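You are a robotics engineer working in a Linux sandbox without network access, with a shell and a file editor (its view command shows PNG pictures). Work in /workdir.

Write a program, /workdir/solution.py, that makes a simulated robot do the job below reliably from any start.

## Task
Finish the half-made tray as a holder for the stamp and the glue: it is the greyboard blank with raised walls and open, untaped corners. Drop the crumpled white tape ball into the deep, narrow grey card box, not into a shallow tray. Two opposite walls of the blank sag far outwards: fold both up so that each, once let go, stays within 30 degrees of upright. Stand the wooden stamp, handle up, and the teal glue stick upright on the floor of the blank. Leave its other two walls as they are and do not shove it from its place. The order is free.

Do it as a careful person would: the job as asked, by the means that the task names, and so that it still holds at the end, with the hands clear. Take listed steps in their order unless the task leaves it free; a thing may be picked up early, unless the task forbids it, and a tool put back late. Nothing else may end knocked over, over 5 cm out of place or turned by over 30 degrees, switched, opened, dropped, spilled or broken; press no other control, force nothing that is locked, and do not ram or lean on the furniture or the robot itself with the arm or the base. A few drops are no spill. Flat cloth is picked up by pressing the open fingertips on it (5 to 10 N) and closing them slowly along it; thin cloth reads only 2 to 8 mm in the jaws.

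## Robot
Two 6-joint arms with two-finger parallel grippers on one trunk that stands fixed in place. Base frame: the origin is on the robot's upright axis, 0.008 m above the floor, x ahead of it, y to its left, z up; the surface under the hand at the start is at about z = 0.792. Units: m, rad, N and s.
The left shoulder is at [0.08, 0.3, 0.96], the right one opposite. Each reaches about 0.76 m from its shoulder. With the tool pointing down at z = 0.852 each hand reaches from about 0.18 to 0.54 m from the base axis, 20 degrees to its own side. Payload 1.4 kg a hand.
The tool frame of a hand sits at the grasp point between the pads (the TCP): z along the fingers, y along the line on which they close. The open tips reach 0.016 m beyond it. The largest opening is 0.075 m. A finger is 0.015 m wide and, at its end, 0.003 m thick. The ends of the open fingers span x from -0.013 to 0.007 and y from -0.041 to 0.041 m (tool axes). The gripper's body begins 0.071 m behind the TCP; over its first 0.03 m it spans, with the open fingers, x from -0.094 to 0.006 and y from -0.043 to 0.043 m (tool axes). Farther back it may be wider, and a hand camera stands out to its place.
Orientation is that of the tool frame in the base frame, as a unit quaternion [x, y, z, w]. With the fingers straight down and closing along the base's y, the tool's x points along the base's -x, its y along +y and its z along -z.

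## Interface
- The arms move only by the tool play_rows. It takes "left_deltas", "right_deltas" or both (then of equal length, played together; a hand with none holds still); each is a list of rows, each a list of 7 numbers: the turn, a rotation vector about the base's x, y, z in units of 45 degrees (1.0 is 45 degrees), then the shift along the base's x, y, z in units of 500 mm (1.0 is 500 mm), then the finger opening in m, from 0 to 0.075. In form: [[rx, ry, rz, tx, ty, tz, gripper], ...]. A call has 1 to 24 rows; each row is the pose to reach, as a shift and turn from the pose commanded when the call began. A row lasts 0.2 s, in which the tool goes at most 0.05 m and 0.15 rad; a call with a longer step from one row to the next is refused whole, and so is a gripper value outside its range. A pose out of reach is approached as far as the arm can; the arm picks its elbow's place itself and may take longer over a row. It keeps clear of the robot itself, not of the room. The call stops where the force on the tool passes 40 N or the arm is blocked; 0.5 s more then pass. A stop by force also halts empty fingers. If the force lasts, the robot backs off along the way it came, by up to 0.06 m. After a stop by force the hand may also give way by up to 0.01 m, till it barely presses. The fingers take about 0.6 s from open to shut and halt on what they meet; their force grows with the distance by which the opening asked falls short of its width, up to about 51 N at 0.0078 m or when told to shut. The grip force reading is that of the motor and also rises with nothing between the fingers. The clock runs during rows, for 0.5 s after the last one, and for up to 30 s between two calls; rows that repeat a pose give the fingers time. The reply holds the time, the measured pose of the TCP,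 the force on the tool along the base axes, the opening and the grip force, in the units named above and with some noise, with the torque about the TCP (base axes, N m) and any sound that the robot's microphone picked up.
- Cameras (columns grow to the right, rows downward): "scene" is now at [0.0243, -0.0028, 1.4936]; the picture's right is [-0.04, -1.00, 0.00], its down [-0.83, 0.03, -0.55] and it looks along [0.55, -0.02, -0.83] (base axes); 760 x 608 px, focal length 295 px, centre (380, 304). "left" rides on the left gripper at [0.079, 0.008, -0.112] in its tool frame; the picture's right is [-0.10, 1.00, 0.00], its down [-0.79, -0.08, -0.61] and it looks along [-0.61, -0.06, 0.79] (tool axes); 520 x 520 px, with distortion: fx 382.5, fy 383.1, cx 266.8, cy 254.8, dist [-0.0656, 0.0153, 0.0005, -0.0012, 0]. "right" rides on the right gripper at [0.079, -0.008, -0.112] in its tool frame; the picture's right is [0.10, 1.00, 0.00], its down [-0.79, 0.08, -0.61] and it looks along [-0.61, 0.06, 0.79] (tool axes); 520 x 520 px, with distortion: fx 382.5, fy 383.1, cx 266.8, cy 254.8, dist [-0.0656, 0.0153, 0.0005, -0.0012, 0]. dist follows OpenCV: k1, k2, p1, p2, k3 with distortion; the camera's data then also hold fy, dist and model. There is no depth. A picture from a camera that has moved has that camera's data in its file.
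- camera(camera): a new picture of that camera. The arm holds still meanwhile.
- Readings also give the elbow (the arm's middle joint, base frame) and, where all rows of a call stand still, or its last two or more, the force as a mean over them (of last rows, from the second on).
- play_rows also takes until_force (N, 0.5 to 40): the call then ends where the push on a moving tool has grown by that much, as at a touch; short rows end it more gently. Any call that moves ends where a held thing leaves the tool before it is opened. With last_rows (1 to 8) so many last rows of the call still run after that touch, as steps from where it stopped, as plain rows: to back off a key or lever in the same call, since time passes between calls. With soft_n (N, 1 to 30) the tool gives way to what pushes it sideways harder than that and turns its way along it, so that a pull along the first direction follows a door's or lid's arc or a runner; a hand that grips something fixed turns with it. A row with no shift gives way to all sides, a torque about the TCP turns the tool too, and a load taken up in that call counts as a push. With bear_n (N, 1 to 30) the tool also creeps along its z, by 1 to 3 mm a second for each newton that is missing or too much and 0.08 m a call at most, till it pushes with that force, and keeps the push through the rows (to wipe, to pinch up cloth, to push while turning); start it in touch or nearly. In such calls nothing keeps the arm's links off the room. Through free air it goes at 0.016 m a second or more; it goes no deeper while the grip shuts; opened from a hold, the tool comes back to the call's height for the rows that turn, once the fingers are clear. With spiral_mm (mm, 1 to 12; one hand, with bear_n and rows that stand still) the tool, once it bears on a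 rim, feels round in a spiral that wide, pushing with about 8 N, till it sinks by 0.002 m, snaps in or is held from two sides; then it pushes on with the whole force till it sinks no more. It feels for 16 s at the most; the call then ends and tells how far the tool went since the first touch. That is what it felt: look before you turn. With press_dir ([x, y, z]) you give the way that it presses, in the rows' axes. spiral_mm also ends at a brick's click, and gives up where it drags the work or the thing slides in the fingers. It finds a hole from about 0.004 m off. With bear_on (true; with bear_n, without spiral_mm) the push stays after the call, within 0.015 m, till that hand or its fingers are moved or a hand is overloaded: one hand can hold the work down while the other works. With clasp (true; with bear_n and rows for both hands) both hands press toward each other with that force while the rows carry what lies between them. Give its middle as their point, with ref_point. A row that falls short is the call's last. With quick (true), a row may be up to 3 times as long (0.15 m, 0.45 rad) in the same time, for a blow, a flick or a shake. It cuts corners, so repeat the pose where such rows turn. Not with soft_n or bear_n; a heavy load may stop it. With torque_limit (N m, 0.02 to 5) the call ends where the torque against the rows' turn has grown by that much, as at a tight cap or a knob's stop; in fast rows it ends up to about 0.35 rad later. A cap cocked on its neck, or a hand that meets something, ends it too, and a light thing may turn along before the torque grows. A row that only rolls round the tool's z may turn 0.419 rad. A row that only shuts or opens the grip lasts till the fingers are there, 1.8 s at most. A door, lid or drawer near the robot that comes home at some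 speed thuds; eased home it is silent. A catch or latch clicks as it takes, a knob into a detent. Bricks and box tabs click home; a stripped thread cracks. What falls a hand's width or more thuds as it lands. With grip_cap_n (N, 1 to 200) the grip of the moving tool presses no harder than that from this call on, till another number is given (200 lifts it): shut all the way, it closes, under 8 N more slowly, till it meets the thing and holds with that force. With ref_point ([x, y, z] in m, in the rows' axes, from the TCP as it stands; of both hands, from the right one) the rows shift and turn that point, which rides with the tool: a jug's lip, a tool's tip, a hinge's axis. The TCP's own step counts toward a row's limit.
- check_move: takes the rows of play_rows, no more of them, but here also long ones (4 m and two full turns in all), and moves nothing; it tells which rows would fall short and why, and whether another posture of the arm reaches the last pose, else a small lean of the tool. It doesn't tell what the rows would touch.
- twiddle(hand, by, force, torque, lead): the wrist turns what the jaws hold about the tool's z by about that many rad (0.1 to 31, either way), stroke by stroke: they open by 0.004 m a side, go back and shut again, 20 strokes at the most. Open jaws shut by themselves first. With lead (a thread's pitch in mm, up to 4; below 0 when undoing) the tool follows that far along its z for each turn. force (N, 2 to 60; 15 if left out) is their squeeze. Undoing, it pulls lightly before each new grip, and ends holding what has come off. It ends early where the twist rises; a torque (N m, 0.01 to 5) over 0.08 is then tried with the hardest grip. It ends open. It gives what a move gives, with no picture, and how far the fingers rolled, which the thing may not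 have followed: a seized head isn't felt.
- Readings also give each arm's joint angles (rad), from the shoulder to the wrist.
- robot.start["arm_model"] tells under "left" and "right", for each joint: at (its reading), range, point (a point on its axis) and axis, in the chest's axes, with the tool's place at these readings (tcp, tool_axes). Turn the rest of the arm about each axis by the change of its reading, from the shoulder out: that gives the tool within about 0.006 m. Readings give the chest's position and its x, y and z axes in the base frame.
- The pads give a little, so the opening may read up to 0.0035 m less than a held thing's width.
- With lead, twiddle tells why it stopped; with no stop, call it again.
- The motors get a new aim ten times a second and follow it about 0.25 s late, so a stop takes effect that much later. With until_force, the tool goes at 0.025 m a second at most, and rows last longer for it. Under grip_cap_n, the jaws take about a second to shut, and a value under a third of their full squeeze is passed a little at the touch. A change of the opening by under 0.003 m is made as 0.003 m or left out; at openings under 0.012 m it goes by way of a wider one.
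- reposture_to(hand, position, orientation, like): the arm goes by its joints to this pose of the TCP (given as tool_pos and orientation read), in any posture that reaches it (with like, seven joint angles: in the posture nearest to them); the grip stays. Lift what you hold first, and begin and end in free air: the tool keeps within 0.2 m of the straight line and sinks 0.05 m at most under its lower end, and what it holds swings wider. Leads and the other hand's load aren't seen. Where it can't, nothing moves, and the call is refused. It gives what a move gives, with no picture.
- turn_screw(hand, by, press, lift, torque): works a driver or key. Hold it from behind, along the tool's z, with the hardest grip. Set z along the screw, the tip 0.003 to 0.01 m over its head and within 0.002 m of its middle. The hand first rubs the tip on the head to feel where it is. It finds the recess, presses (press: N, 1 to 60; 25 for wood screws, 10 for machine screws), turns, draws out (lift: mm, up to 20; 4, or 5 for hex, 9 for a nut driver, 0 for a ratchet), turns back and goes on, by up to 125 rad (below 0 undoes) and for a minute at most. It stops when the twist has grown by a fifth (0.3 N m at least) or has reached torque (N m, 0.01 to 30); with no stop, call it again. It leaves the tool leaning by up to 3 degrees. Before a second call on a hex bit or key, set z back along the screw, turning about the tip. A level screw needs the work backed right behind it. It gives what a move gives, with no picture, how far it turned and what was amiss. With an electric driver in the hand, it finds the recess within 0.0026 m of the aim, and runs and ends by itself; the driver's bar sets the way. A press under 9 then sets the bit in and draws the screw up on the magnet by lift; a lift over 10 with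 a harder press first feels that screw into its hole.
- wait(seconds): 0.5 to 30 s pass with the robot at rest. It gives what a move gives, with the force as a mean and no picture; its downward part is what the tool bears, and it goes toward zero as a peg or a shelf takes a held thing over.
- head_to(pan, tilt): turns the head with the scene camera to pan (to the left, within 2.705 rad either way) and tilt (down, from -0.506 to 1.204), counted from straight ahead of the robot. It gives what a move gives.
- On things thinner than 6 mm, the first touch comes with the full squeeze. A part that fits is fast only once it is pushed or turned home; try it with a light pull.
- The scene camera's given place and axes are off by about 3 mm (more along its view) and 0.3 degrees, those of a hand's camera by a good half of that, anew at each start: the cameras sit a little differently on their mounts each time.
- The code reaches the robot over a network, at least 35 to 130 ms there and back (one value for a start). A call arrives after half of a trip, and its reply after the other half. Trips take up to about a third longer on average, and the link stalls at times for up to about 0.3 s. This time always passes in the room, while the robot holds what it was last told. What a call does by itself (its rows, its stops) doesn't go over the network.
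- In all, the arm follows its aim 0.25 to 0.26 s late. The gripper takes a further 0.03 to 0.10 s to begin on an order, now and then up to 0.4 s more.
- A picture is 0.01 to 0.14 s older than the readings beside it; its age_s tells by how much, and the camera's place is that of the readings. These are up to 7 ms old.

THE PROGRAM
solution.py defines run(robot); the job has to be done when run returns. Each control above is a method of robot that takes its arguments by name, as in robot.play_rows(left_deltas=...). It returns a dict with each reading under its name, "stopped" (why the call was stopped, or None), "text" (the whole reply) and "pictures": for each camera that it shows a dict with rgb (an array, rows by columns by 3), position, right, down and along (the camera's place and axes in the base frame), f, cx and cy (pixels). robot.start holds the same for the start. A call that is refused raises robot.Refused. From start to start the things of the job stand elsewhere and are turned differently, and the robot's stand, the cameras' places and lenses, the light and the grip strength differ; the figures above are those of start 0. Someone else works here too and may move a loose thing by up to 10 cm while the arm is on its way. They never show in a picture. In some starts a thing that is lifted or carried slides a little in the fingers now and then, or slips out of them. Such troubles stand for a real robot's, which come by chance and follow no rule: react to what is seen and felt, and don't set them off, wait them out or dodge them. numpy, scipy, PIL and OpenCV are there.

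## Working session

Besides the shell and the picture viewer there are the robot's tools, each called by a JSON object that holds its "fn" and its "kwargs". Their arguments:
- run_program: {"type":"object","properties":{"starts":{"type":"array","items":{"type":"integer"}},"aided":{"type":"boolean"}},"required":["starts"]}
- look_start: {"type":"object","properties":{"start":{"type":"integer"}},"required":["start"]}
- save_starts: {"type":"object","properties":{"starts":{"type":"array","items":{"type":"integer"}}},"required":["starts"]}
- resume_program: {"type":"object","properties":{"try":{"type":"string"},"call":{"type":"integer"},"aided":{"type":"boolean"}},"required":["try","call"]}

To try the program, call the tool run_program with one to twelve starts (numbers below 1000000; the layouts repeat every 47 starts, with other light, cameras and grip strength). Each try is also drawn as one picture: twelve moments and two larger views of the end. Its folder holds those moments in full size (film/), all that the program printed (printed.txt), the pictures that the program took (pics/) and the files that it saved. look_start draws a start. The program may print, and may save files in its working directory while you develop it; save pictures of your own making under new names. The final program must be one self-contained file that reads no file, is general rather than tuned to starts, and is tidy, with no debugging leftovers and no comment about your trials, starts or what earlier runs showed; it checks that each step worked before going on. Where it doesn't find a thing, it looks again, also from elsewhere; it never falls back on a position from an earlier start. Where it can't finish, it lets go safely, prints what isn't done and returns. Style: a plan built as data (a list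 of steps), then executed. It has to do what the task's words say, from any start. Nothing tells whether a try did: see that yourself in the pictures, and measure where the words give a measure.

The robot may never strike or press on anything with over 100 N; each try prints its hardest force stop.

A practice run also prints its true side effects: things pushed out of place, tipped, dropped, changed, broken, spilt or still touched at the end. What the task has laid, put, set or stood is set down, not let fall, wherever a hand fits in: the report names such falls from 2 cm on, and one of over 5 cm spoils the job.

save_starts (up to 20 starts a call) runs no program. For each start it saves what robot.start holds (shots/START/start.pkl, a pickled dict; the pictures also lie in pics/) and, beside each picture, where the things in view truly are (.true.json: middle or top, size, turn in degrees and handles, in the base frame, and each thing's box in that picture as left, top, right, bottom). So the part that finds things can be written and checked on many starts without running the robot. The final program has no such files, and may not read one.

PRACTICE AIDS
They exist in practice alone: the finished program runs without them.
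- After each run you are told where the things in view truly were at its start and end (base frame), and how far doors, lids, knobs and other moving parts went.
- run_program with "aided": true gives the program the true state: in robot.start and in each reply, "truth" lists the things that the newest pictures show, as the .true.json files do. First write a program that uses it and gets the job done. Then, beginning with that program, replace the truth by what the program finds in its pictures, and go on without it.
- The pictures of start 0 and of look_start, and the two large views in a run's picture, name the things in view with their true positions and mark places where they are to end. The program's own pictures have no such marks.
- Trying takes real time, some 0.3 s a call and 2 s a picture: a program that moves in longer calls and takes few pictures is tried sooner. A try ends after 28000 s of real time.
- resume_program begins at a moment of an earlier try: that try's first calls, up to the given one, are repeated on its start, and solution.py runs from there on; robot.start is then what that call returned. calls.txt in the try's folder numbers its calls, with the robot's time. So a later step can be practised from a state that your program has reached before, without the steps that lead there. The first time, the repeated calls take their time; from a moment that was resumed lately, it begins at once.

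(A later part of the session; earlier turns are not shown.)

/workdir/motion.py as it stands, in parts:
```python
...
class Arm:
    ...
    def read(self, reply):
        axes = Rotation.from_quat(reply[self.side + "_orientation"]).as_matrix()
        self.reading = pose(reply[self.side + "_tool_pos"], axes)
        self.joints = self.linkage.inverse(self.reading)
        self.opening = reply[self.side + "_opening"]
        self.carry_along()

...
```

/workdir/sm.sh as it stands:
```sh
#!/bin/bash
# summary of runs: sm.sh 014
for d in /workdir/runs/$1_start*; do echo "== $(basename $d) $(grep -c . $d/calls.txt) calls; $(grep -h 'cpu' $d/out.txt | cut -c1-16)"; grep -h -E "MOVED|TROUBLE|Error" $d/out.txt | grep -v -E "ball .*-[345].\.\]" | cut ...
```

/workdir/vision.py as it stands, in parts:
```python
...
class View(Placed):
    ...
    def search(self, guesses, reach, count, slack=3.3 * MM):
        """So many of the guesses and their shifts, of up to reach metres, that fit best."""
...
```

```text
truly, at the start (base frame, m): crumpled tape ball middle [0.599, 0.003, 0.829], turned -84.0 degrees; deep card box middle [0.682, 0.217, 0.835], turned -84.0 degrees; blank wall middle [0.603, -0.06, 0.817], turned to 39.2 degrees (shut 0.0, open 90.0); blank wall middle [0.594, 0.065, 0.817], turned to 39.2 degrees (shut 0.0, open 90.0); lot stamp middle [0.737, -0.169, 0.842], turned 27.0 degrees; greyboard blank middle [0.598, 0.002, 0.806], turned -86.0 degrees; glue stick middle [0.627, 0.289, 0.853], turned 7.0 degrees; cream card strip middle [0.511, 0.427, 0.805], turned -84.0 degrees; cream card strip middle [0.499, 0.451, 0.807], turned -84.0 degrees; cream card strip middle [0.567, 0.482, 0.805], turned -84.0 degrees; white card strip middle [0.402, 0.552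, 0.805], turned -84.0 degrees; white card strip middle [0.521, 0.525, 0.806], turned -84.0 degrees; tape roll middle [0.701, -0.402, 0.877], turned to -0.0 degrees (shut 0.0, open 360.0); blank wall middle [0.544, -0.002, 0.823], turned to 73.1 degrees (shut 0.0, open 90.0); tape dispenser middle [0.705, -0.434, 0.852], turned -84.0 degrees; grey card tray middle [0.742, 0.36, 0.825], turned -111.0 degrees
truly, at the end (base frame, m): crumpled tape ball middle [0.687, 0.227, 0.829], turned -27.0 degrees; deep card box middle [0.682, 0.217, 0.835], turned -84.0 degrees; blank wall middle [0.607, -0.044, 0.823], turned to 74.9 degrees (shut 0.0, open 90.0); blank wall middle [0.6, 0.064, 0.823], turned to 76.2 degrees (shut 0.0, open 90.0); lot stamp middle [0.601, -0.016, 0.844], turned 5.0 degrees; greyboard blank middle [0.603, 0.01, 0.806], turned -86.0 degrees; glue stick middle [0.582, 0.029, 0.855], turned -13.0 degrees; white card strip middle [0.402, 0.552, 0.805], turned -84.0 degrees; grey card tray middle [0.43, 0.63, 0.823], turned -176.0 degrees; cream card strip middle [0.435, 0.635, 0.808], turned 167.0 degrees; cream card strip middle [0.499, 0.451, 0.807], turned -84.0 degrees; cream card strip middle [0.511, 0.427, 0.805], turned -84.0 degrees; white card strip middle [0.521, 0.525, 0.806], turned -84.0 degrees; grey card tray middle [0.258, -0.606, 0.682], turned 18.0 degrees; grey card strip middle [0.442, 0.731, 0.821], turned -157.0 degrees; white card strip middle [0.442, 0.732, 0.815], turned -171.0 degrees
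truly, parts that move: blank wall turns from 0 (shut) to 90 (open) degrees: 39.2 at the start, 38.9 to 75.1 on the way, 75 at the end; blank wall turns from 0 (shut) to 90 (open) degrees: 39.2 at the start, 38.9 to 39.2 on the way, 38.9 at the end; tape roll turns from 0 (shut) to 360 (open) degrees: -0 at the start, -0 to -0 on the way, -0 at the end; blank wall turns from 0 (shut) to 90 (open) degrees: 73.1 at the start, 73.1 to 73.1 on the way, 73.1 at the end; blank wall turns from 0 (shut) to 90 (open) degrees: 73.1 at the start, 73.1 to 73.1 on the way, 73.1 at the end; blank wall turns from 0 (shut) to 90 (open) degrees: 0 at the start, 0 to 0 on the way, 0 at the end; blank wall turns from 0 (shut) to 90 (open) degrees: 0 at the start, 0 to 0 on the way, 0 at the end; blank wall turns from 0 (shut) to 90 (open) degrees: -0.1 at the start, -0.1 to -0.1 on the way, -0.1 at the end
Done: the tape ball is in the deep box
Done: the blank's right wall stays up
Done: the blank's left wall stays up
Done: the stamp stands in the blank
Done: the glue stick stands in the blank

start 18846: the program ran to its end; ended at 237 s after 139 calls; force stops 0; side effects: none; picture: runs/024_start18846/film.png
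truly, at the start (base frame, m): crumpled tape ball middle [0.621, -0.125, 0.829], turned -94.0 degrees; deep card box middle [0.732, 0.073, 0.835], turned 94.0 degrees; blank wall middle [0.614, -0.187, 0.817], turned to 39.2 degrees (shut 0.0, open 90.0); blank wall middle [0.626, -0.062, 0.817], turned to 39.2 degrees (shut 0.0, open 90.0); lot stamp middle [0.694, -0.316, 0.842], turned 120.0 degrees; greyboard blank middle [0.62, -0.125, 0.806], turned -96.0 degrees; glue stick middle [0.606, 0.072, 0.853], turned -106.0 degrees; white card strip middle [0.522, 0.451, 0.806], turned -94.0 degrees; cream card strip middle [0.6, 0.334, 0.807], turned -94.0 degrees; cream card strip middle [0.607, 0.309, 0.806], turned -94.0 degrees; blank wall middle [0.565, -0.119, 0.823], turned to 73.1 degrees (shut 0.0, open 90.0); white card strip middle [0.635, 0.404, 0.806], turned -94.0 degrees; grey card tray middle [0.563, 0.522, 0.823], turned 174.0 degrees; cream card strip middle [0.672, 0.353, 0.806], turned -94.0 degrees; cream card strip middle [0.569, 0.526, 0.808], turned 157.0 degrees; blank wall middle [0.674, -0.13, 0.823], turned to 73.1 degrees (shut 0.0, open 90.0)
truly, at the end (base frame, m): crumpled tape ball middle [0.741, 0.056, 0.829], turned -114.0 degrees; deep card box middle [0.73, 0.073, 0.835], turned 92.0 degrees; blank wall middle [0.614, -0.177, 0.823], turned to 75.9 degrees (shut 0.0, open 90.0); blank wall middle [0.626, -0.069, 0.823], turned to 75.5 degrees (shut 0.0, open 90.0); lot stamp middle [0.613, -0.152, 0.844], turned 174.0 degrees; greyboard blank middle [0.62, -0.123, 0.806], turned -97.0 degrees; glue stick middle [0.603, -0.101, 0.855], turned -112.0 degrees; white card strip middle [0.522, 0.451, 0.806], turned -94.0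 degrees; grey card tray middle [-0.017, -0.6, 0.671], turned -139.0 degrees; grey card tray middle [0.179, -0.665, 0.682], turned 8.0 degrees; grey card tray middle [0.563, 0.522, 0.823], turned 174.0 degrees; cream card strip middle [0.569, 0.526, 0.808], turned 157.0 degrees; grey card tray middle [0.046, -0.679, 0.661], turned 24.0 degrees; grey card tray middle [0.096, -0.775, 0.67], turned -163.0 degrees; cream card strip middle [0.6, 0.334, 0.807], turned -94.0 degrees; grey card tray middle [0.105, -0.658, 0.62], turned -57.0 degrees
truly, parts that move: blank wall turns from 0 (shut) to 90 (open) degrees: 39.2 at the start, 39 to 39.2 on the way, 39 at the end; blank wall turns from 0 (shut) to 90 (open) degrees: 39.2 at the start, 39 to 39.2 on the way, 39 at the end; blank wall turns from 0 (shut) to 90 (open) degrees: 73.1 at the start, 73.1 to 73.2 on the way, 73.2 at the end; blank wall turns from 0 (shut) to 90 (open) degrees: 73.1 at the start, 73.1 to 73.8 on the way, 73.8 at the end; tape roll turns from 0 (shut) to 360 (open) degrees: -0 at the start, -0 to -0 on the way, -0 at the end; blank wall turns from 0 (shut) to 90 (open) degrees: 0 at the start, 0 to 0 on the way, 0 at the end; blank wall turns from 0 (shut) to 90 (open) degrees: -0.1 at the start, -0.1 to -0.1 on the way, -0.1 at the end; blank wall turns from 0 (shut) to 90 (open) degrees: 0 at the start, 0 to 0 on the way, 0 at the end
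Done: the tape ball is in the deep box
Done: the blank's right wall stays up
Done: the blank's left wall stays up
Done: the stamp stands in the blank
Done: the glue stick stands in the blank

start 18801: the program ran to its end; ended at 192 s after 117 calls; force stops 0; side effects: none; picture: runs/024_start18801/film.png
truly, at the start (base frame, m): crumpled tape ball middle [0.612, -0.089, 0.816], turned -94.0 degrees; deep card box middle [0.648, 0.157, 0.822], turned 157.0 degrees; blank wall middle [0.605, -0.152, 0.804], turned to 39.2 degrees (shut 0.0, open 90.0); blank wall middle [0.617, -0.027, 0.804], turned to 39.2 degrees (shut 0.0, open 90.0); lot stamp middle [0.579, -0.226, 0.829], turned 176.0 degrees; greyboard blank middle [0.611, -0.089, 0.793], turned -96.0 degrees; glue stick middle [0.636, 0.066, 0.84], turned 121.0 degrees; cream card strip middle [0.591, 0.37, 0.794], turned -94.0 degrees; cream card strip middle [0.598, 0.344, 0.792], turned -94.0 degrees; white card strip middle [0.513, 0.486, 0.792], turned -94.0 degrees; blank wall middle [0.556, -0.084, 0.809], turned to 73.1 degrees (shut 0.0, open 90.0); cream card strip middle [0.663, 0.388, 0.792], turned -94.0 degrees; grey card tray middle [0.554, 0.557, 0.81], turned 174.0 degrees; tape roll middle [0.642, -0.506, 0.864], turned to -0.0 degrees (shut 0.0, open 360.0); cream card strip middle [0.56, 0.562, 0.794], turned 157.0 degrees; tape dispenser middle [0.64, -0.537, 0.839], turned -94.0 degrees
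truly, at the end (base frame, m): crumpled tape ball middle [0.67, 0.161, 0.816], turned -87.0 degrees; deep card box middle [0.648, 0.16, 0.822], turned 157.0 degrees; blank wall middle [0.606, -0.141, 0.81], turned to 74.1 degrees (shut 0.0, open 90.0); blank wall middle [0.615, -0.033, 0.81], turned to 75.4 degrees (shut 0.0, open 90.0); lot stamp middle [0.605, -0.113, 0.831], turned 176.0 degrees; greyboard blank middle [0.611, -0.087, 0.793], turned -95.0 degrees; glue stick middle [0.595, -0.065, 0.842], turned 109.0 degrees; white card strip middle [0.513, 0.486, 0.792], turned -94.0 degrees; grey card tray middle [0.17, -0.63, 0.668], turned 8.0 degrees; grey card tray middle [0.554, 0.557, 0.81], turned 174.0 degrees; cream card strip middle [0.56, 0.562, 0.794], turned 157.0 degrees; grey card tray middle [0.216, -0.709, 0.642], turned -102.0 degrees; cream card strip middle [0.591, 0.37, 0.794], turned -94.0 degrees; grey card tray middle [0.185, -0.684, 0.623], turned 43.0 degrees; grey card strip middle [0.583, 0.655, 0.808], turned -167.0 degrees; tape roll middle [0.642, -0.506, 0.864], turned to -0.0 degrees (shut 0.0, open 360.0)
truly, parts that move: blank wall turns from 0 (shut) to 90 (open) degrees: 39.2 at the start, 38.8 to 39.2 on the way, 38.8 at the end; blank wall turns from 0 (shut) to 90 (open) degrees: 39.2 at the start, 38.8 to 39.2 on the way, 38.8 at the end; blank wall turns from 0 (shut) to 90 (open) degrees: 73.1 at the start, 73.1 to 73.2 on the way, 73.2 at the end; tape roll turns from 0 (shut) to 360 (open) degrees: -0 at the start, -0 to -0 on the way, -0 at the end; blank wall turns from 0 (shut) to 90 (open) degrees: 73.1 at the start, 73.1 to 73.2 on the way, 73.2 at the end; blank wall turns from 0 (shut) to 90 (open) degrees: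 0 at the start, 0 to 0 on the way, 0 at the end; blank wall turns from 0 (shut) to 90 (open) degrees: -0.1 at the start, -0.1 to -0.1 on the way, -0.1 at the end; blank wall turns from 0 (shut) to 90 (open) degrees: 0 at the start, 0 to 0 on the way, 0 at the end
Done: the tape ball is in the deep box
Done: the blank's right wall stays up
Done: the blank's left wall stays up
Done: the stamp stands in the blank
Done: the glue stick stands in the blank

start 18802: the program ran to its end; ended at 202 s after 116 calls; force stops 0; side effects: none; picture: runs/024_start18802/film.png
truly, at the start (base frame, m): crumpled tape ball middle [0.597, 0.044, 0.821], turned -83.0 degrees; deep card box middle [0.605, 0.259, 0.827], turned -115.0 degrees; blank wall middle [0.601, -0.019, 0.809], turned to 39.2 degrees (shut 0.0, open 90.0); blank wall middle [0.591, 0.106, 0.809], turned to 39.2 degrees (shut 0.0, open 90.0); lot stamp middle [0.637, -0.122, 0.835], turned -50.0 degrees; greyboard blank middle [0.596, 0.044, 0.798], turned -85.0 degrees; glue stick middle [0.584, 0.351, 0.846], turned 154.0 degrees; cream card strip middle [0.507, 0.468, 0.798], turned -83.0 degrees; cream card strip middle [0.495, 0.492, 0.799], turned -83.0 degrees; cream card strip middle [0.563, 0.523, 0.798], turned -83.0 degrees; blank wall middle [0.542, 0.039, 0.815], turned to 73.1 degrees (shut 0.0, open 90.0); white card strip middle [0.517, 0.566, 0.798], turned -83.0 degrees; tape roll middle [0.701, -0.36, 0.869], turned to -0.0 degrees (shut 0.0, open 360.0); tape dispenser middle [0.704, -0.392, 0.844], turned -83.0 degrees; tape strip middle [0.714, -0.471, 0.88], turned -83.0 degrees; blank wall middle [0.651, 0.048, 0.815], turned to 73.1 degrees (shut 0.0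, open 90.0)
truly, at the end (base frame, m): crumpled tape ball middle [0.597, 0.26, 0.821], turned -71.0 degrees; deep card box middle [0.605, 0.259, 0.827], turned -115.0 degrees; blank wall middle [0.604, -0.007, 0.815], turned to 74.8 degrees (shut 0.0, open 90.0); blank wall middle [0.596, 0.1, 0.815], turned to 76.9 degrees (shut 0.0, open 90.0); lot stamp middle [0.598, 0.017, 0.836], turned 6.0 degrees; greyboard blank middle [0.6, 0.047, 0.798], turned -85.0 degrees; glue stick middle [0.577, 0.065, 0.847], turned 149.0 degrees; white card strip middle [0.397, 0.593, 0.798], turned -83.0 degrees; grey card tray middle [0.426, 0.67, 0.815], turned -175.0 degrees; cream card strip middle [0.43, 0.676, 0.8], turned 168.0 degrees; grey card tray middle [0.258, -0.566, 0.674], turned 19.0 degrees; cream card strip middle [0.495, 0.492, 0.799], turned -83.0 degrees; cream card strip middle [0.507, 0.468, 0.798], turned -83.0 degrees; white card strip middle [0.517, 0.566, 0.798], turned -83.0 degrees; grey card tray middle [0.054, -0.537, 0.663], turned -128.0 degrees; grey card tray middle [0.317, -0.636, 0.648], turned -92.0 degrees
truly, parts that move: blank wall turns from 0 (shut) to 90 (open) degrees: 39.2 at the start, 37.7 to 75 on the way, 75 at the end; blank wall turns from 0 (shut) to 90 (open) degrees: 39.2 at the start, 39 to 39.2 on the way, 39 at the end; blank wall turns from 0 (shut) to 90 (open) degrees: 73.1 at the start, 73.1 to 73.6 on the way, 73.6 at the end; tape roll turns from 0 (shut) to 360 (open) degrees: -0 at the start, -0 to -0 on the way, -0 at the end; blank wall turns from 0 (shut) to 90 (open) degrees: 73.1 at the start, 73.1 to 73.2 on the way, 73.2 at the end; blank wall turns from 0 (shut) to 90 (open) degrees: 0 at the start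, 0 to 0 on the way, 0 at the end; blank wall turns from 0 (shut) to 90 (open) degrees: 0 at the start, 0 to 0 on the way, 0 at the end; blank wall turns from 0 (shut) to 90 (open) degrees: -0.1 at the start, -0.1 to -0.1 on the way, -0.1 at the end
Done: the tape ball is in the deep box
Done: the blank's right wall stays up
Done: the blank's left wall stays up
Done: the stamp stands in the blank
Done: the glue stick stands in the blank

start 18805: the program ran to its end; ended at 209 s after 119 calls; force stops 0; side effects: none; picture: runs/024_start18805/film.png
truly, at the start (base frame, m): crumpled tape ball middle [0.569, -0.008, 0.816], turned -90.0 degrees; deep card box middle [0.612, 0.227, 0.822], turned 3.0 degrees; blank wall middle [0.565, -0.071, 0.804], turned to 39.2 degrees (shut 0.0, open 90.0); blank wall middle [0.57, 0.054, 0.804], turned to 39.2 degrees (shut 0.0, open 90.0); lot stamp middle [0.657, -0.152, 0.829], turned -111.0 degrees; greyboard blank middle [0.568, -0.008, 0.793], turned -92.0 degrees; glue stick middle [0.601, 0.115, 0.84], turned -83.0 degrees; cream card strip middle [0.522, 0.449, 0.794], turned -90.0 degrees; tape roll middle [0.622, -0.422, 0.864], turned to -0.0 degrees (shut 0.0, open 360.0); cream card strip middle [0.593, 0.471, 0.792], turned -90.0 degrees; white card strip middle [0.437, 0.561, 0.792], turned -90.0 degrees; tape dispenser middle [0.622, -0.454, 0.839], turned -90.0 degrees; white card strip middle [0.553, 0.52, 0.793], turned -90.0 degrees; blank wall middle [0.513, -0.006, 0.81], turned to 73.1 degrees (shut 0.0, open 90.0); grey card tray middle [0.475, 0.634, 0.81], turned 178.0 degrees; grey card tray middle [0.753, 0.33, 0.812], turned -117.0 degrees
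truly, at the end (base frame, m): crumpled tape ball middle [0.612, 0.229, 0.816], turned -117.0 degrees; deep card box middle [0.612, 0.227, 0.822], turned 3.0 degrees; blank wall middle [0.574, -0.06, 0.81], turned to 74.9 degrees (shut 0.0, open 90.0); blank wall middle [0.577, 0.048, 0.81], turned to 76.1 degrees (shut 0.0, open 90.0); lot stamp middle [0.57, -0.031, 0.831], turned 177.0 degrees; greyboard blank middle [0.575, -0.006, 0.793], turned -92.0 degrees; glue stick middle [0.555, 0.016, 0.842], turned -102.0 degrees; white card strip middle [0.437, 0.561, 0.792], turned -90.0 degrees; grey card tray middle [0.475, 0.634, 0.81], turned 178.0 degrees; grey card tray middle [0.157, -0.573, 0.669], turned 12.0 degrees; cream card strip middle [0.48, 0.639, 0.795], turned 161.0 degrees; cream card strip middle [0.522, 0.449, 0.794], turned -90.0 degrees; cream card strip middle [0.531, 0.424, 0.792], turned -90.0 degrees; grey card tray middle [0.208, -0.649, 0.642], turned -99.0 degrees; white card strip middle [0.553, 0.52, 0.793], turned -90.0 degrees; tape strip end middle [0.622, -0.503, 0.875], turned -90.0 degrees
truly, parts that move: blank wall turns from 0 (shut) to 90 (open) degrees: 39.2 at the start, 38.3 to 39.6 on the way, 39.6 at the end; blank wall turns from 0 (shut) to 90 (open) degrees: 39.2 at the start, 39.2 to 39.2 on the way, 39.2 at the end; tape roll turns from 0 (shut) to 360 (open) degrees: -0 at the start, -0 to -0 on the way, -0 at the end; blank wall turns from 0 (shut) to 90 (open) degrees: 73.1 at the start, 73.1 to 73.3 on the way, 73.3 at the end; blank wall turns from 0 (shut) to 90 (open) degrees: 73.1 at the start, 73.1 to 73.1 on the way, 73.1 at the end; blank wall turns from 0 (shut) to 90 (open) degrees: 0 at the start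, 0 to 0 on the way, 0 at the end; blank wall turns from 0 (shut) to 90 (open) degrees: 0 at the start, 0 to 0 on the way, 0 at the end; blank wall turns from 0 (shut) to 90 (open) degrees: -0.1 at the start, -0.1 to -0.1 on the way, -0.1 at the end
Done: the tape ball is in the deep box
Done: the blank's right wall stays up
Done: the blank's left wall stays up
Done: the stamp stands in the blank
Done: the glue stick stands in the blank

start 18806: the program ran to its end; ended at 202 s after 120 calls; force stops 0; side effects: none; picture: runs/024_start18806/film.png
truly, at the start (base frame, m): crumpled tape ball middle [0.609, 0.005, 0.819], turned -89.0 degrees; deep card box middle [0.662, 0.208, 0.825], turned 79.0 degrees; blank wall middle [0.607, -0.057, 0.807], turned to 39.2 degrees (shut 0.0, open 90.0); blank wall middle [0.609, 0.068, 0.807], turned to 39.2 degrees (shut 0.0, open 90.0); lot stamp middle [0.581, -0.162, 0.832], turned -50.0 degrees; greyboard blank middle [0.608, 0.005, 0.796], turned -91.0 degrees; glue stick middle [0.581, 0.301, 0.843], turned -9.0 degrees; cream card strip middle [0.558, 0.436, 0.795], turned -89.0 degrees; cream card strip middle [0.549, 0.461, 0.797], turned -89.0 degrees; tape roll middle [0.675, -0.407, 0.867], turned to -0.0 degrees (shut 0.0, open 360.0); cream card strip middle [0.619, 0.485, 0.795], turned -89.0 degrees; white card strip middle [0.577, 0.533, 0.796], turned -89.0 degrees; tape dispenser middle [0.675, -0.439, 0.842], turned -89.0 degrees; tape strip end middle [0.676, -0.488, 0.878], turned -89.0 degrees; blank wall middle [0.553, 0.006, 0.812], turned to 73.1 degrees (shut 0.0, open 90.0); grey card tray middle [0.497, 0.645, 0.813], turned 179.0 degrees
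truly, at the end (base frame, m): crumpled tape ball middle [0.664, 0.21, 0.819], turned -70.0 degrees; deep card box middle [0.662, 0.208, 0.825], turned 79.0 degrees; blank wall middle [0.61, -0.047, 0.813], turned to 74.8 degrees (shut 0.0, open 90.0); blank wall middle [0.611, 0.062, 0.813], turned to 75.7 degrees (shut 0.0, open 90.0); lot stamp middle [0.607, -0.02, 0.834], turned -1.0 degrees; greyboard blank middle [0.61, 0.008, 0.796], turned -91.0 degrees; glue stick middle [0.591, 0.027, 0.845], turned -40.0 degrees; grey card tray middle [0.214, -0.571, 0.671], turned 13.0 degrees; grey card tray middle [0.267, -0.645, 0.645], turned -97.0 degrees; grey card tray middle [0.234, -0.623, 0.626], turned 47.0 degrees; grey card tray middle [0.142, -0.687, 0.659], turned -158.0 degrees; grey card tray middle [0.261, -0.723, 0.68], turned -138.0 degrees; white card strip middle [0.461, 0.57, 0.795], turned -89.0 degrees; grey card tray middle [0.262, -0.612, 0.582], turned 68.0 degrees; grey card tray middle [0.497, 0.645, 0.813], turned 179.0 degrees; grey card tray middle [0.17, -0.7, 0.606], turned 69.0 degrees
truly, parts that move: blank wall turns from 0 (shut) to 90 (open) degrees: 39.2 at the start, 36.8 to 74.9 on the way, 74.9 at the end; blank wall turns from 0 (shut) to 90 (open) degrees: 39.2 at the start, 38.4 to 39.2 on the way, 38.4 at the end; tape roll turns from 0 (shut) to 360 (open) degrees: -0 at the start, -0 to -0 on the way, -0 at the end; blank wall turns from 0 (shut) to 90 (open) degrees: 73.1 at the start, 73.1 to 73.6 on the way, 73.6 at the end; blank wall turns from 0 (shut) to 90 (open) degrees: 73.1 at the start, 73.1 to 73.2 on the way, 73.2 at the end; blank wall turns from 0 (shut) to 90 (open) degrees: 0 at the start, 0 to 0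 on the way, 0 at the end; blank wall turns from 0 (shut) to 90 (open) degrees: 0 at the start, 0 to 0 on the way, 0 at the end; blank wall turns from 0 (shut) to 90 (open) degrees: -0.1 at the start, -0.1 to -0.1 on the way, -0.1 at the end
Done: the tape ball is in the deep box
Done: the blank's right wall stays up
Done: the blank's left wall stays up
Done: the stamp stands in the blank
Done: the glue stick stands in the blank

start 18807: the program ran to its end; ended at 195 s after 115 calls; force stops 0; side effects: none; picture: runs/024_start18807/film.png
truly, at the start (base frame, m): crumpled tape ball middle [0.594, -0.137, 0.819], turned -95.0 degrees; deep card box middle [0.658, 0.019, 0.825], turned -24.0 degrees; blank wall middle [0.586, -0.199, 0.807], turned to 39.2 degrees (shut 0.0, open 90.0); blank wall middle [0.602, -0.075, 0.807], turned to 39.2 degrees (shut 0.0, open 90.0); lot stamp middle [0.667, -0.254, 0.832], turned 163.0 degrees; greyboard blank middle [0.594, -0.137, 0.796], turned -97.0 degrees; glue stick middle [0.502, 0.154, 0.843], turned 69.0 degrees; white card strip middle [0.513, 0.441, 0.795], turned -95.0 degrees; cream card strip middle [0.587, 0.322, 0.797], turned -95.0 degrees; cream card strip middle [0.594, 0.297, 0.795], turned -95.0 degrees; blank wall middle [0.539, -0.13, 0.813], turned to 73.1 degrees (shut 0.0, open 90.0); white card strip middle [0.624, 0.391, 0.796], turned -95.0 degrees; grey card tray middle [0.556, 0.511, 0.813], turned 173.0 degrees; cream card strip middle [0.66, 0.339, 0.795], turned -95.0 degrees; cream card strip middle [0.562, 0.515, 0.798], turned 156.0 degrees; blank wall middle [0.648, -0.144, 0.813], turned to 73.1 degrees (shut 0.0, open 90.0)
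truly, at the end (base frame, m): crumpled tape ball middle [0.666, 0.022, 0.819], turned -99.0 degrees; deep card box middle [0.656, 0.016, 0.825], turned -26.0 degrees; blank wall middle [0.586, -0.188, 0.813], turned to 75.3 degrees (shut 0.0, open 90.0); blank wall middle [0.599, -0.081, 0.813], turned to 76.9 degrees (shut 0.0, open 90.0); lot stamp middle [0.585, -0.162, 0.834], turned 174.0 degrees; greyboard blank middle [0.593, -0.134, 0.796], turned -97.0 degrees; glue stick middle [0.578, -0.109, 0.845], turned 36.0 degrees; white card strip middle [0.513, 0.441, 0.795], turned -95.0 degrees; grey card tray middle [0.556, 0.511, 0.813], turned 173.0 degrees; cream card strip middle [0.562, 0.515, 0.798], turned 156.0 degrees; grey card tray middle [0.136, -0.664, 0.672], turned 7.0 degrees; tape roll middle [0.612, -0.554, 0.867], turned to -0.0 degrees (shut 0.0, open 360.0); grey card strip middle [0.588, 0.608, 0.811], turned -169.0 degrees; tape strip end middle [0.605, -0.635, 0.878], turned -95.0 degrees; white card strip middle [0.59, 0.616, 0.814], turned -176.0 degrees; white card strip middle [0.589, 0.609, 0.805], turned 178.0 degrees
truly, parts that move: blank wall turns from 0 (shut) to 90 (open) degrees: 39.2 at the start, 39 to 39.2 on the way, 39 at the end; blank wall turns from 0 (shut) to 90 (open) degrees: 39.2 at the start, 39 to 39.2 on the way, 39 at the end; blank wall turns from 0 (shut) to 90 (open) degrees: 73.1 at the start, 73.1 to 73.7 on the way, 73.7 at the end; blank wall turns from 0 (shut) to 90 (open) degrees: 73.1 at the start, 73.1 to 73.8 on the way, 73.8 at the end; tape roll turns from 0 (shut) to 360 (open) degrees: -0 at the start, -0 to -0 on the way, -0 at the end; blank wall turns from 0 (shut) to 90 (open) degrees: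 0 at the start, 0 to 0 on the way, 0 at the end; blank wall turns from 0 (shut) to 90 (open) degrees: -0.1 at the start, -0.1 to -0.1 on the way, -0.1 at the end; blank wall turns from 0 (shut) to 90 (open) degrees: 0 at the start, 0 to 0 on the way, 0 at the end
Done: the tape ball is in the deep box
Done: the blank's right wall stays up
Done: the blank's left wall stays up
Done: the stamp stands in the blank
Done: the glue stick stands in the blank

start 18808: the program ran to its end; ended at 197 s after 120 calls; force stops 0; side effects: none; picture: runs/024_start18808/film.png
truly, at the start (base frame, m): crumpled tape ball middle [0.586, -0.109, 0.821], turned -96.0 degrees; deep card box middle [0.668, 0.161, 0.827], turned -85.0 degrees; blank wall middle [0.576, -0.171, 0.809], turned to 39.2 degrees (shut 0.0, open 90.0); blank wall middle [0.593, -0.047, 0.809], turned to 39.2 degrees (shut 0.0, open 90.0); lot stamp middle [0.663, -0.142, 0.835], turned 54.0 degrees; greyboard blank middle [0.585, -0.109, 0.798], turned -98.0 degrees; glue stick middle [0.506, 0.041, 0.846], turned -80.0 degrees; cream card strip middle [0.584, 0.351, 0.799], turned -96.0 degrees; cream card strip middle [0.591, 0.325, 0.798], turned -96.0 degrees; white card strip middle [0.511, 0.471, 0.798], turned -96.0 degrees; blank wall middle [0.53, -0.101, 0.815], turned to 73.1 degrees (shut 0.0, open 90.0); white card strip middle [0.622, 0.418, 0.798], turned -96.0 degrees; cream card strip middle [0.657, 0.366, 0.798], turned -96.0 degrees; grey card tray middle [0.556, 0.54, 0.815], turned 172.0 degrees; cream card strip middle [0.562, 0.544, 0.8], turned 155.0 degrees; tape roll middle [0.598, -0.526, 0.869], turned to -0.0 degrees (shut 0.0, open 360.0)
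truly, at the end (base frame, m): crumpled tape ball middle [0.68, 0.162, 0.821], turned -55.0 degrees; deep card box middle [0.668, 0.161, 0.827], turned -85.0 degrees; blank wall middle [0.57, -0.159, 0.815], turned to 75.6 degrees (shut 0.0, open 90.0); blank wall middle [0.592, -0.053, 0.815], turned to 75.8 degrees (shut 0.0, open 90.0); lot stamp middle [0.571, -0.127, 0.836], turned -11.0 degrees; greyboard blank middle [0.581, -0.106, 0.798], turned -102.0 degrees; glue stick middle [0.612, -0.084, 0.847], turned -106.0 degrees; grey card tray middle [0.121, -0.63, 0.674], turned 6.0 degrees; grey card tray middle [0.163, -0.71, 0.648], turned -105.0 degrees; white card strip middle [0.511, 0.471, 0.798], turned -96.0 degrees; grey card tray middle [0.134, -0.684, 0.628], turned 40.0 degrees; grey card tray middle [0.148, -0.786, 0.682], turned -145.0 degrees; grey card tray middle [0.034, -0.736, 0.662], turned -166.0 degrees; grey card tray middle [0.556, 0.54, 0.815], turned 172.0 degrees; cream card strip middle [0.562, 0.544, 0.8], turned 155.0 degrees; tape strip end middle [0.59, -0.607, 0.88], turned -96.0 degrees
truly, parts that move: blank wall turns from 0 (shut) to 90 (open) degrees: 39.2 at the start, 38.8 to 39.2 on the way, 38.8 at the end; blank wall turns from 0 (shut) to 90 (open) degrees: 39.2 at the start, 39.2 to 39.2 on the way, 39.2 at the end; blank wall turns from 0 (shut) to 90 (open) degrees: 73.1 at the start, 73.1 to 73.2 on the way, 73.2 at the end; tape roll turns from 0 (shut) to 360 (open) degrees: -0 at the start, -0 to -0 on the way, -0 at the end; blank wall turns from 0 (shut) to 90 (open) degrees: 73.1 at the start, 73.1 to 73.2 on the way, 73.2 at the end; blank wall turns from 0 (shut) to 90 (open) degrees: 0 at the start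, 0 to 0 on the way, 0 at the end; blank wall turns from 0 (shut) to 90 (open) degrees: 0 at the start, 0 to 0 on the way, 0 at the end; blank wall turns from 0 (shut) to 90 (open) degrees: -0.1 at the start, -0.1 to -0.1 on the way, -0.1 at the end
Done: the tape ball is in the deep box
Done: the blank's right wall stays up
Done: the blank's left wall stays up
Done: the stamp stands in the blank
Done: the glue stick stands in the blank

start 18810: the program ran to its end; ended at 193 s after 120 calls; force stops 0; side effects: none; picture: runs/024_start18810/film.png
truly, at the start (base frame, m): crumpled tape ball middle [0.582, -0.035, 0.832], turned -91.0 degrees; deep card box middle [0.627, 0.147, 0.838], turned 131.0 degrees; blank wall middle [0.578, -0.097, 0.82], turned to 39.2 degrees (shut 0.0, open 90.0); blank wall middle [0.585, 0.028, 0.82], turned to 39.2 degrees (shut 0.0, open 90.0); lot stamp middle [0.735, -0.212, 0.845], turned -18.0 degrees; greyboard blank middle [0.581, -0.035, 0.809], turned -93.0 degrees; glue stick middle [0.464, 0.168, 0.856], turned -104.0 degrees; cream card strip middle [0.55, 0.398, 0.808], turned -91.0 degrees; white card strip middle [0.459, 0.536, 0.808], turned -91.0 degrees; white card strip middle [0.574, 0.494, 0.809], turned -91.0 degrees; tape roll middle [0.63, -0.449, 0.88], turned to -0.0 degrees (shut 0.0, open 360.0); tape dispenser middle [0.629, -0.481, 0.855], turned -91.0 degrees; blank wall middle [0.527, -0.032, 0.826], turned to 73.1 degrees (shut 0.0, open 90.0); grey card tray middle [0.498, 0.609, 0.826], turned 177.0 degrees; blank wall middle [0.636, -0.038, 0.826], turned to 73.1 degrees (shut 0.0, open 90.0); grey card tray middle [0.771, 0.301, 0.828], turned -118.0 degrees
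truly, at the end (base frame, m): crumpled tape ball middle [0.626, 0.151, 0.832], turned -40.0 degrees; deep card box middle [0.627, 0.147, 0.838], turned 131.0 degrees; blank wall middle [0.585, -0.078, 0.826], turned to 75.5 degrees (shut 0.0, open 90.0); blank wall middle [0.59, 0.03, 0.826], turned to 74.8 degrees (shut 0.0, open 90.0); lot stamp middle [0.578, -0.055, 0.847], turned -3.0 degrees; greyboard blank middle [0.588, -0.024, 0.809], turned -93.0 degrees; glue stick middle [0.572, -0.003, 0.858], turned -131.0 degrees; grey card tray middle [0.163, -0.593, 0.685], turned 11.0 degrees; white card strip middle [0.459, 0.536, 0.808], turned -91.0 degrees; grey card tray middle [0.212, -0.67, 0.658], turned -100.0 degrees; grey card tray middle [0.18, -0.646, 0.639], turned 45.0 degrees; grey card tray middle [0.031, -0.613, 0.664], turned 26.0 degrees; grey card tray middle [0.085, -0.706, 0.672], turned -161.0 degrees; grey card tray middle [0.203, -0.747, 0.693], turned -140.0 degrees; grey card tray middle [0.498, 0.609, 0.826], turned 177.0 degrees; cream card strip middle [0.503, 0.614, 0.811], turned 160.0 degrees
truly, parts that move: blank wall turns from 0 (shut) to 90 (open) degrees: 39.2 at the start, 39 to 39.2 on the way, 39 at the end; blank wall turns from 0 (shut) to 90 (open) degrees: 39.2 at the start, 39 to 39.2 on the way, 39 at the end; tape roll turns from 0 (shut) to 360 (open) degrees: -0 at the start, -0 to -0 on the way, -0 at the end; blank wall turns from 0 (shut) to 90 (open) degrees: 73.1 at the start, 73.1 to 73.1 on the way, 73.1 at the end; blank wall turns from 0 (shut) to 90 (open) degrees: 73.1 at the start, 73.1 to 73.1 on the way, 73.1 at the end; blank wall turns from 0 (shut) to 90 (open) degrees: 0 at the start, 0 to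 0 on the way, 0 at the end; blank wall turns from 0 (shut) to 90 (open) degrees: 0 at the start, 0 to 0 on the way, 0 at the end; blank wall turns from 0 (shut) to 90 (open) degrees: -0.1 at the start, -0.1 to -0.1 on the way, -0.1 at the end
Done: the tape ball is in the deep box
Done: the blank's right wall stays up
Done: the blank's left wall stays up
Done: the stamp stands in the blank
Done: the glue stick stands in the blank
```

```bash
cd /workdir && ./sm.sh 024 | grep -v "^==" ; cat > t_dr.py <<'E'
import sys,glob,re,numpy as np
np.set_printoptions(precision=0,suppress=True,linewidth=200)
for d in sorted(glob.glob(sys.argv[1])):
    L=open(d+'/out.txt').read().split('\n');P=[];arms=[]
    for i,l in enumerate(L):
        if l.endswith('survey'):
            m=re.search(r'at \[(.*?)\]',L[i+1]);P.append(np.array(m.group(1).split(),float)[:2])
        if 'chose' in l and 'tilt' in l:arms.append(l.split()[2][0]+' '+' '.join(l.split()[-3::2]))
    P=np.array(P)[1:];print(d[-5:],*np.diff(P,axis=0),'total',P[-1]-P[0],arms)
E
python3 t_dr.py 'runs/02[234]_*'
```

```text
[5] TROUBLE there is no way to move the ball
[9] TROUBLE there is no way to move the ball
t9424 [ 1. -3.] [-1.  6.] [6. 3.] [-0.  0.] total [6. 6.] ['r 35 0', 'r 45 0']
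t9425 [-1. -0.] [0. 5.] [4. 2.] [-1. -0.] total [2. 6.] ['r 35 0', 'r 40 0']
t9426 [ 2. -3.] [ 2. -4.] [-0. -0.] [-0.  0.] total [ 4. -7.] ['r 40 0', 'l 30 0']
t9427 [-1. -2.] [-1.  6.] [-3. -1.] [0. 0.] total [-4.  3.] ['r 35 0', 'r 40 0']
t9428 [ 1. -4.] [3. 6.] [1. 0.] [-0.  1.] total [5. 3.] ['r 40 0', 'l 40 0']
t9429 [-1. -1.] [-0.  3.] [0. 0.] [-0. -0.] total [-2.  2.] ['r 35 0', 'l 40 0']
t9430 [ 3. -0.] [0. 0.] [4. 6.] [0. 0.] [-0.  0.] total [7. 6.] ['r 30 0', 'l 35 0']
t9432 [1. 1.] [0. 6.] [1. 0.] [-0.  1.] total [2. 7.] ['r 40 0', 'r 40 8']
t9433 [-1. -2.] [2. 2.] [ 0. -0.] [-0.  0.] total [2. 1.] ['r 35 0', 'l 35 0']
t9434 [ 2. -2.] [-1.  5.] [-0.  0.] [ 0. -0.] total [1. 2.] ['r 25 0', 'r 35 0']
t9435 [ 2. -1.] [-2.  6.] [-0. -0.] [-0.  1.] total [0. 5.] ['r 35 0', 'r 45 0']
t9436 [ 1. -1.] [1. 1.] [-0.  0.] [-0. -0.] total [1. 0.] ['r 20 0', 'r 35 0']
14114 [0. 0.] [0. 0.] [0. 0.] [ 3. -2.] [3. 3.] [ 0. -0.] [-0.  0.] [-0.  0.] [0. 0.] [-0. -0.] [0. 0.] [0. 0.] total [6. 1.] ['r 35 0', 'r 15 0']
14117 [ 0. -2.] [-0. -0.] [-0.  5.] [0. 1.] [-0.  0.] total [0. 4.] ['r 40 0', 'r 45 0']
14127 [-0. -4.] [-2.  3.] [-4.  0.] [0. 0.] total [-6. -0.] ['r 35 0', 'r 40 0']
14137 [-1. -0.] [-0.  2.] [1. 0.] [-0.  0.] total [-0.  2.] ['r 40 0', 'l 40 0']
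14138 [ 0. -0.] [0. 0.] [0. 0.] [4. 2.] [0. 2.] [0. 0.] [-0.  0.] [0. 0.] [0. 0.] [ 0. -0.] [0. 0.] [ 0. -0.] [-0.  0.] [0. 0.] [0. 0.] [-0. -0.] [0. 0.] [0. 0.] [-0. -0.] total [4. 5.] ['r 40 0', 'r 40 0']
14140 [-2. -2.] [-2.  6.] [2. 1.] [-0.  0.] total [-3.  5.] ['r 40 0', 'r 45 0']
14141 [ 1. -2.] [-1.  4.] [-0.  0.] [-0.  0.] total [-0.  2.] ['r 35 0', 'r 40 0']
14142 [ 3. -3.] [-1.  4.] [1. 1.] [-0.  0.] total [3. 2.] ['r 40 16', 'r 40 0']
14143 [ 1. -6.] [-0.  6.] [-0. -0.] [-1.  1.] total [-0.  1.] ['r 30 0', 'r 40 0']
14144 [ 2. -2.] [-2.  5.] [0. 0.] [-0.  0.] total [0. 4.] ['r 35 0', 'r 40 0']
14145 [ 2. -1.] [-2.  5.] [1. 0.] [0. 0.] total [2. 4.] ['r 30 0', 'r 40 0']
14146 [ 1. -1.] [0. 6.] [ 0. -0.] [0. 0.] [-0.  0.] total [1. 6.] ['r 35 0', 'r 40 0']
14114 [1. 1.] [4. 4.] [-0.  0.] [-0.  0.] total [5. 5.] ['r 15 0', 'r 15 0']
14138 [ 0. -3.] [-1.  5.] [-0. -0.] [-0.  0.] total [-1.  2.] ['r 30 0', 'r 40 0']
18801 [ 0. -1.] [-1.  4.] [-0. -0.] [-0.  0.] total [-2.  3.] ['r 35 0', 'r 40 0']
18802 [-0. -0.] [3. 4.] [ 0. -0.] [-0.  0.] total [3. 4.] ['r 40 0', 'l 40 0']
18805 [ 3. -2.] [2. 4.] [2. 0.] [-0.  0.] total [7. 3.] ['r 35 0', 'l 40 0']
18806 [ 0. -0.] [2. 3.] [0. 0.] [-0. -1.] total [1. 2.] ['r 40 0', 'l 40 0']
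18807 [-1. -3.] [-0.  6.] [-0.  0.] [-0.  0.] total [-2.  4.] ['r 30 0', 'r 40 0']
18808 [ 0. -2.] [0. 5.] [-5.  0.] [-0. -0.] total [-4.  4.] ['r 30 0', 'r 40 0']
18810 [2. 3.] [1. 7.] [3. 1.] [-0.  1.] total [ 6. 12.] ['r 35 0', 'l 40 0']
18814 [1. 1.] [1. 5.] [ 0. -0.] [-0.  0.] total [1. 6.] ['r 40 0', 'l 40 0']
18837 [ 1. -1.] [2. 8.] [1. 0.] [-0.  0.] total [4. 8.] ['r 40 0', 'l 40 0']
18846 [0. 0.] [ 0. -3.] [-2.  4.] [ 0. -0.] [-0.  1.] total [-1.  2.] ['r 35 0', 'r 40 0']
```

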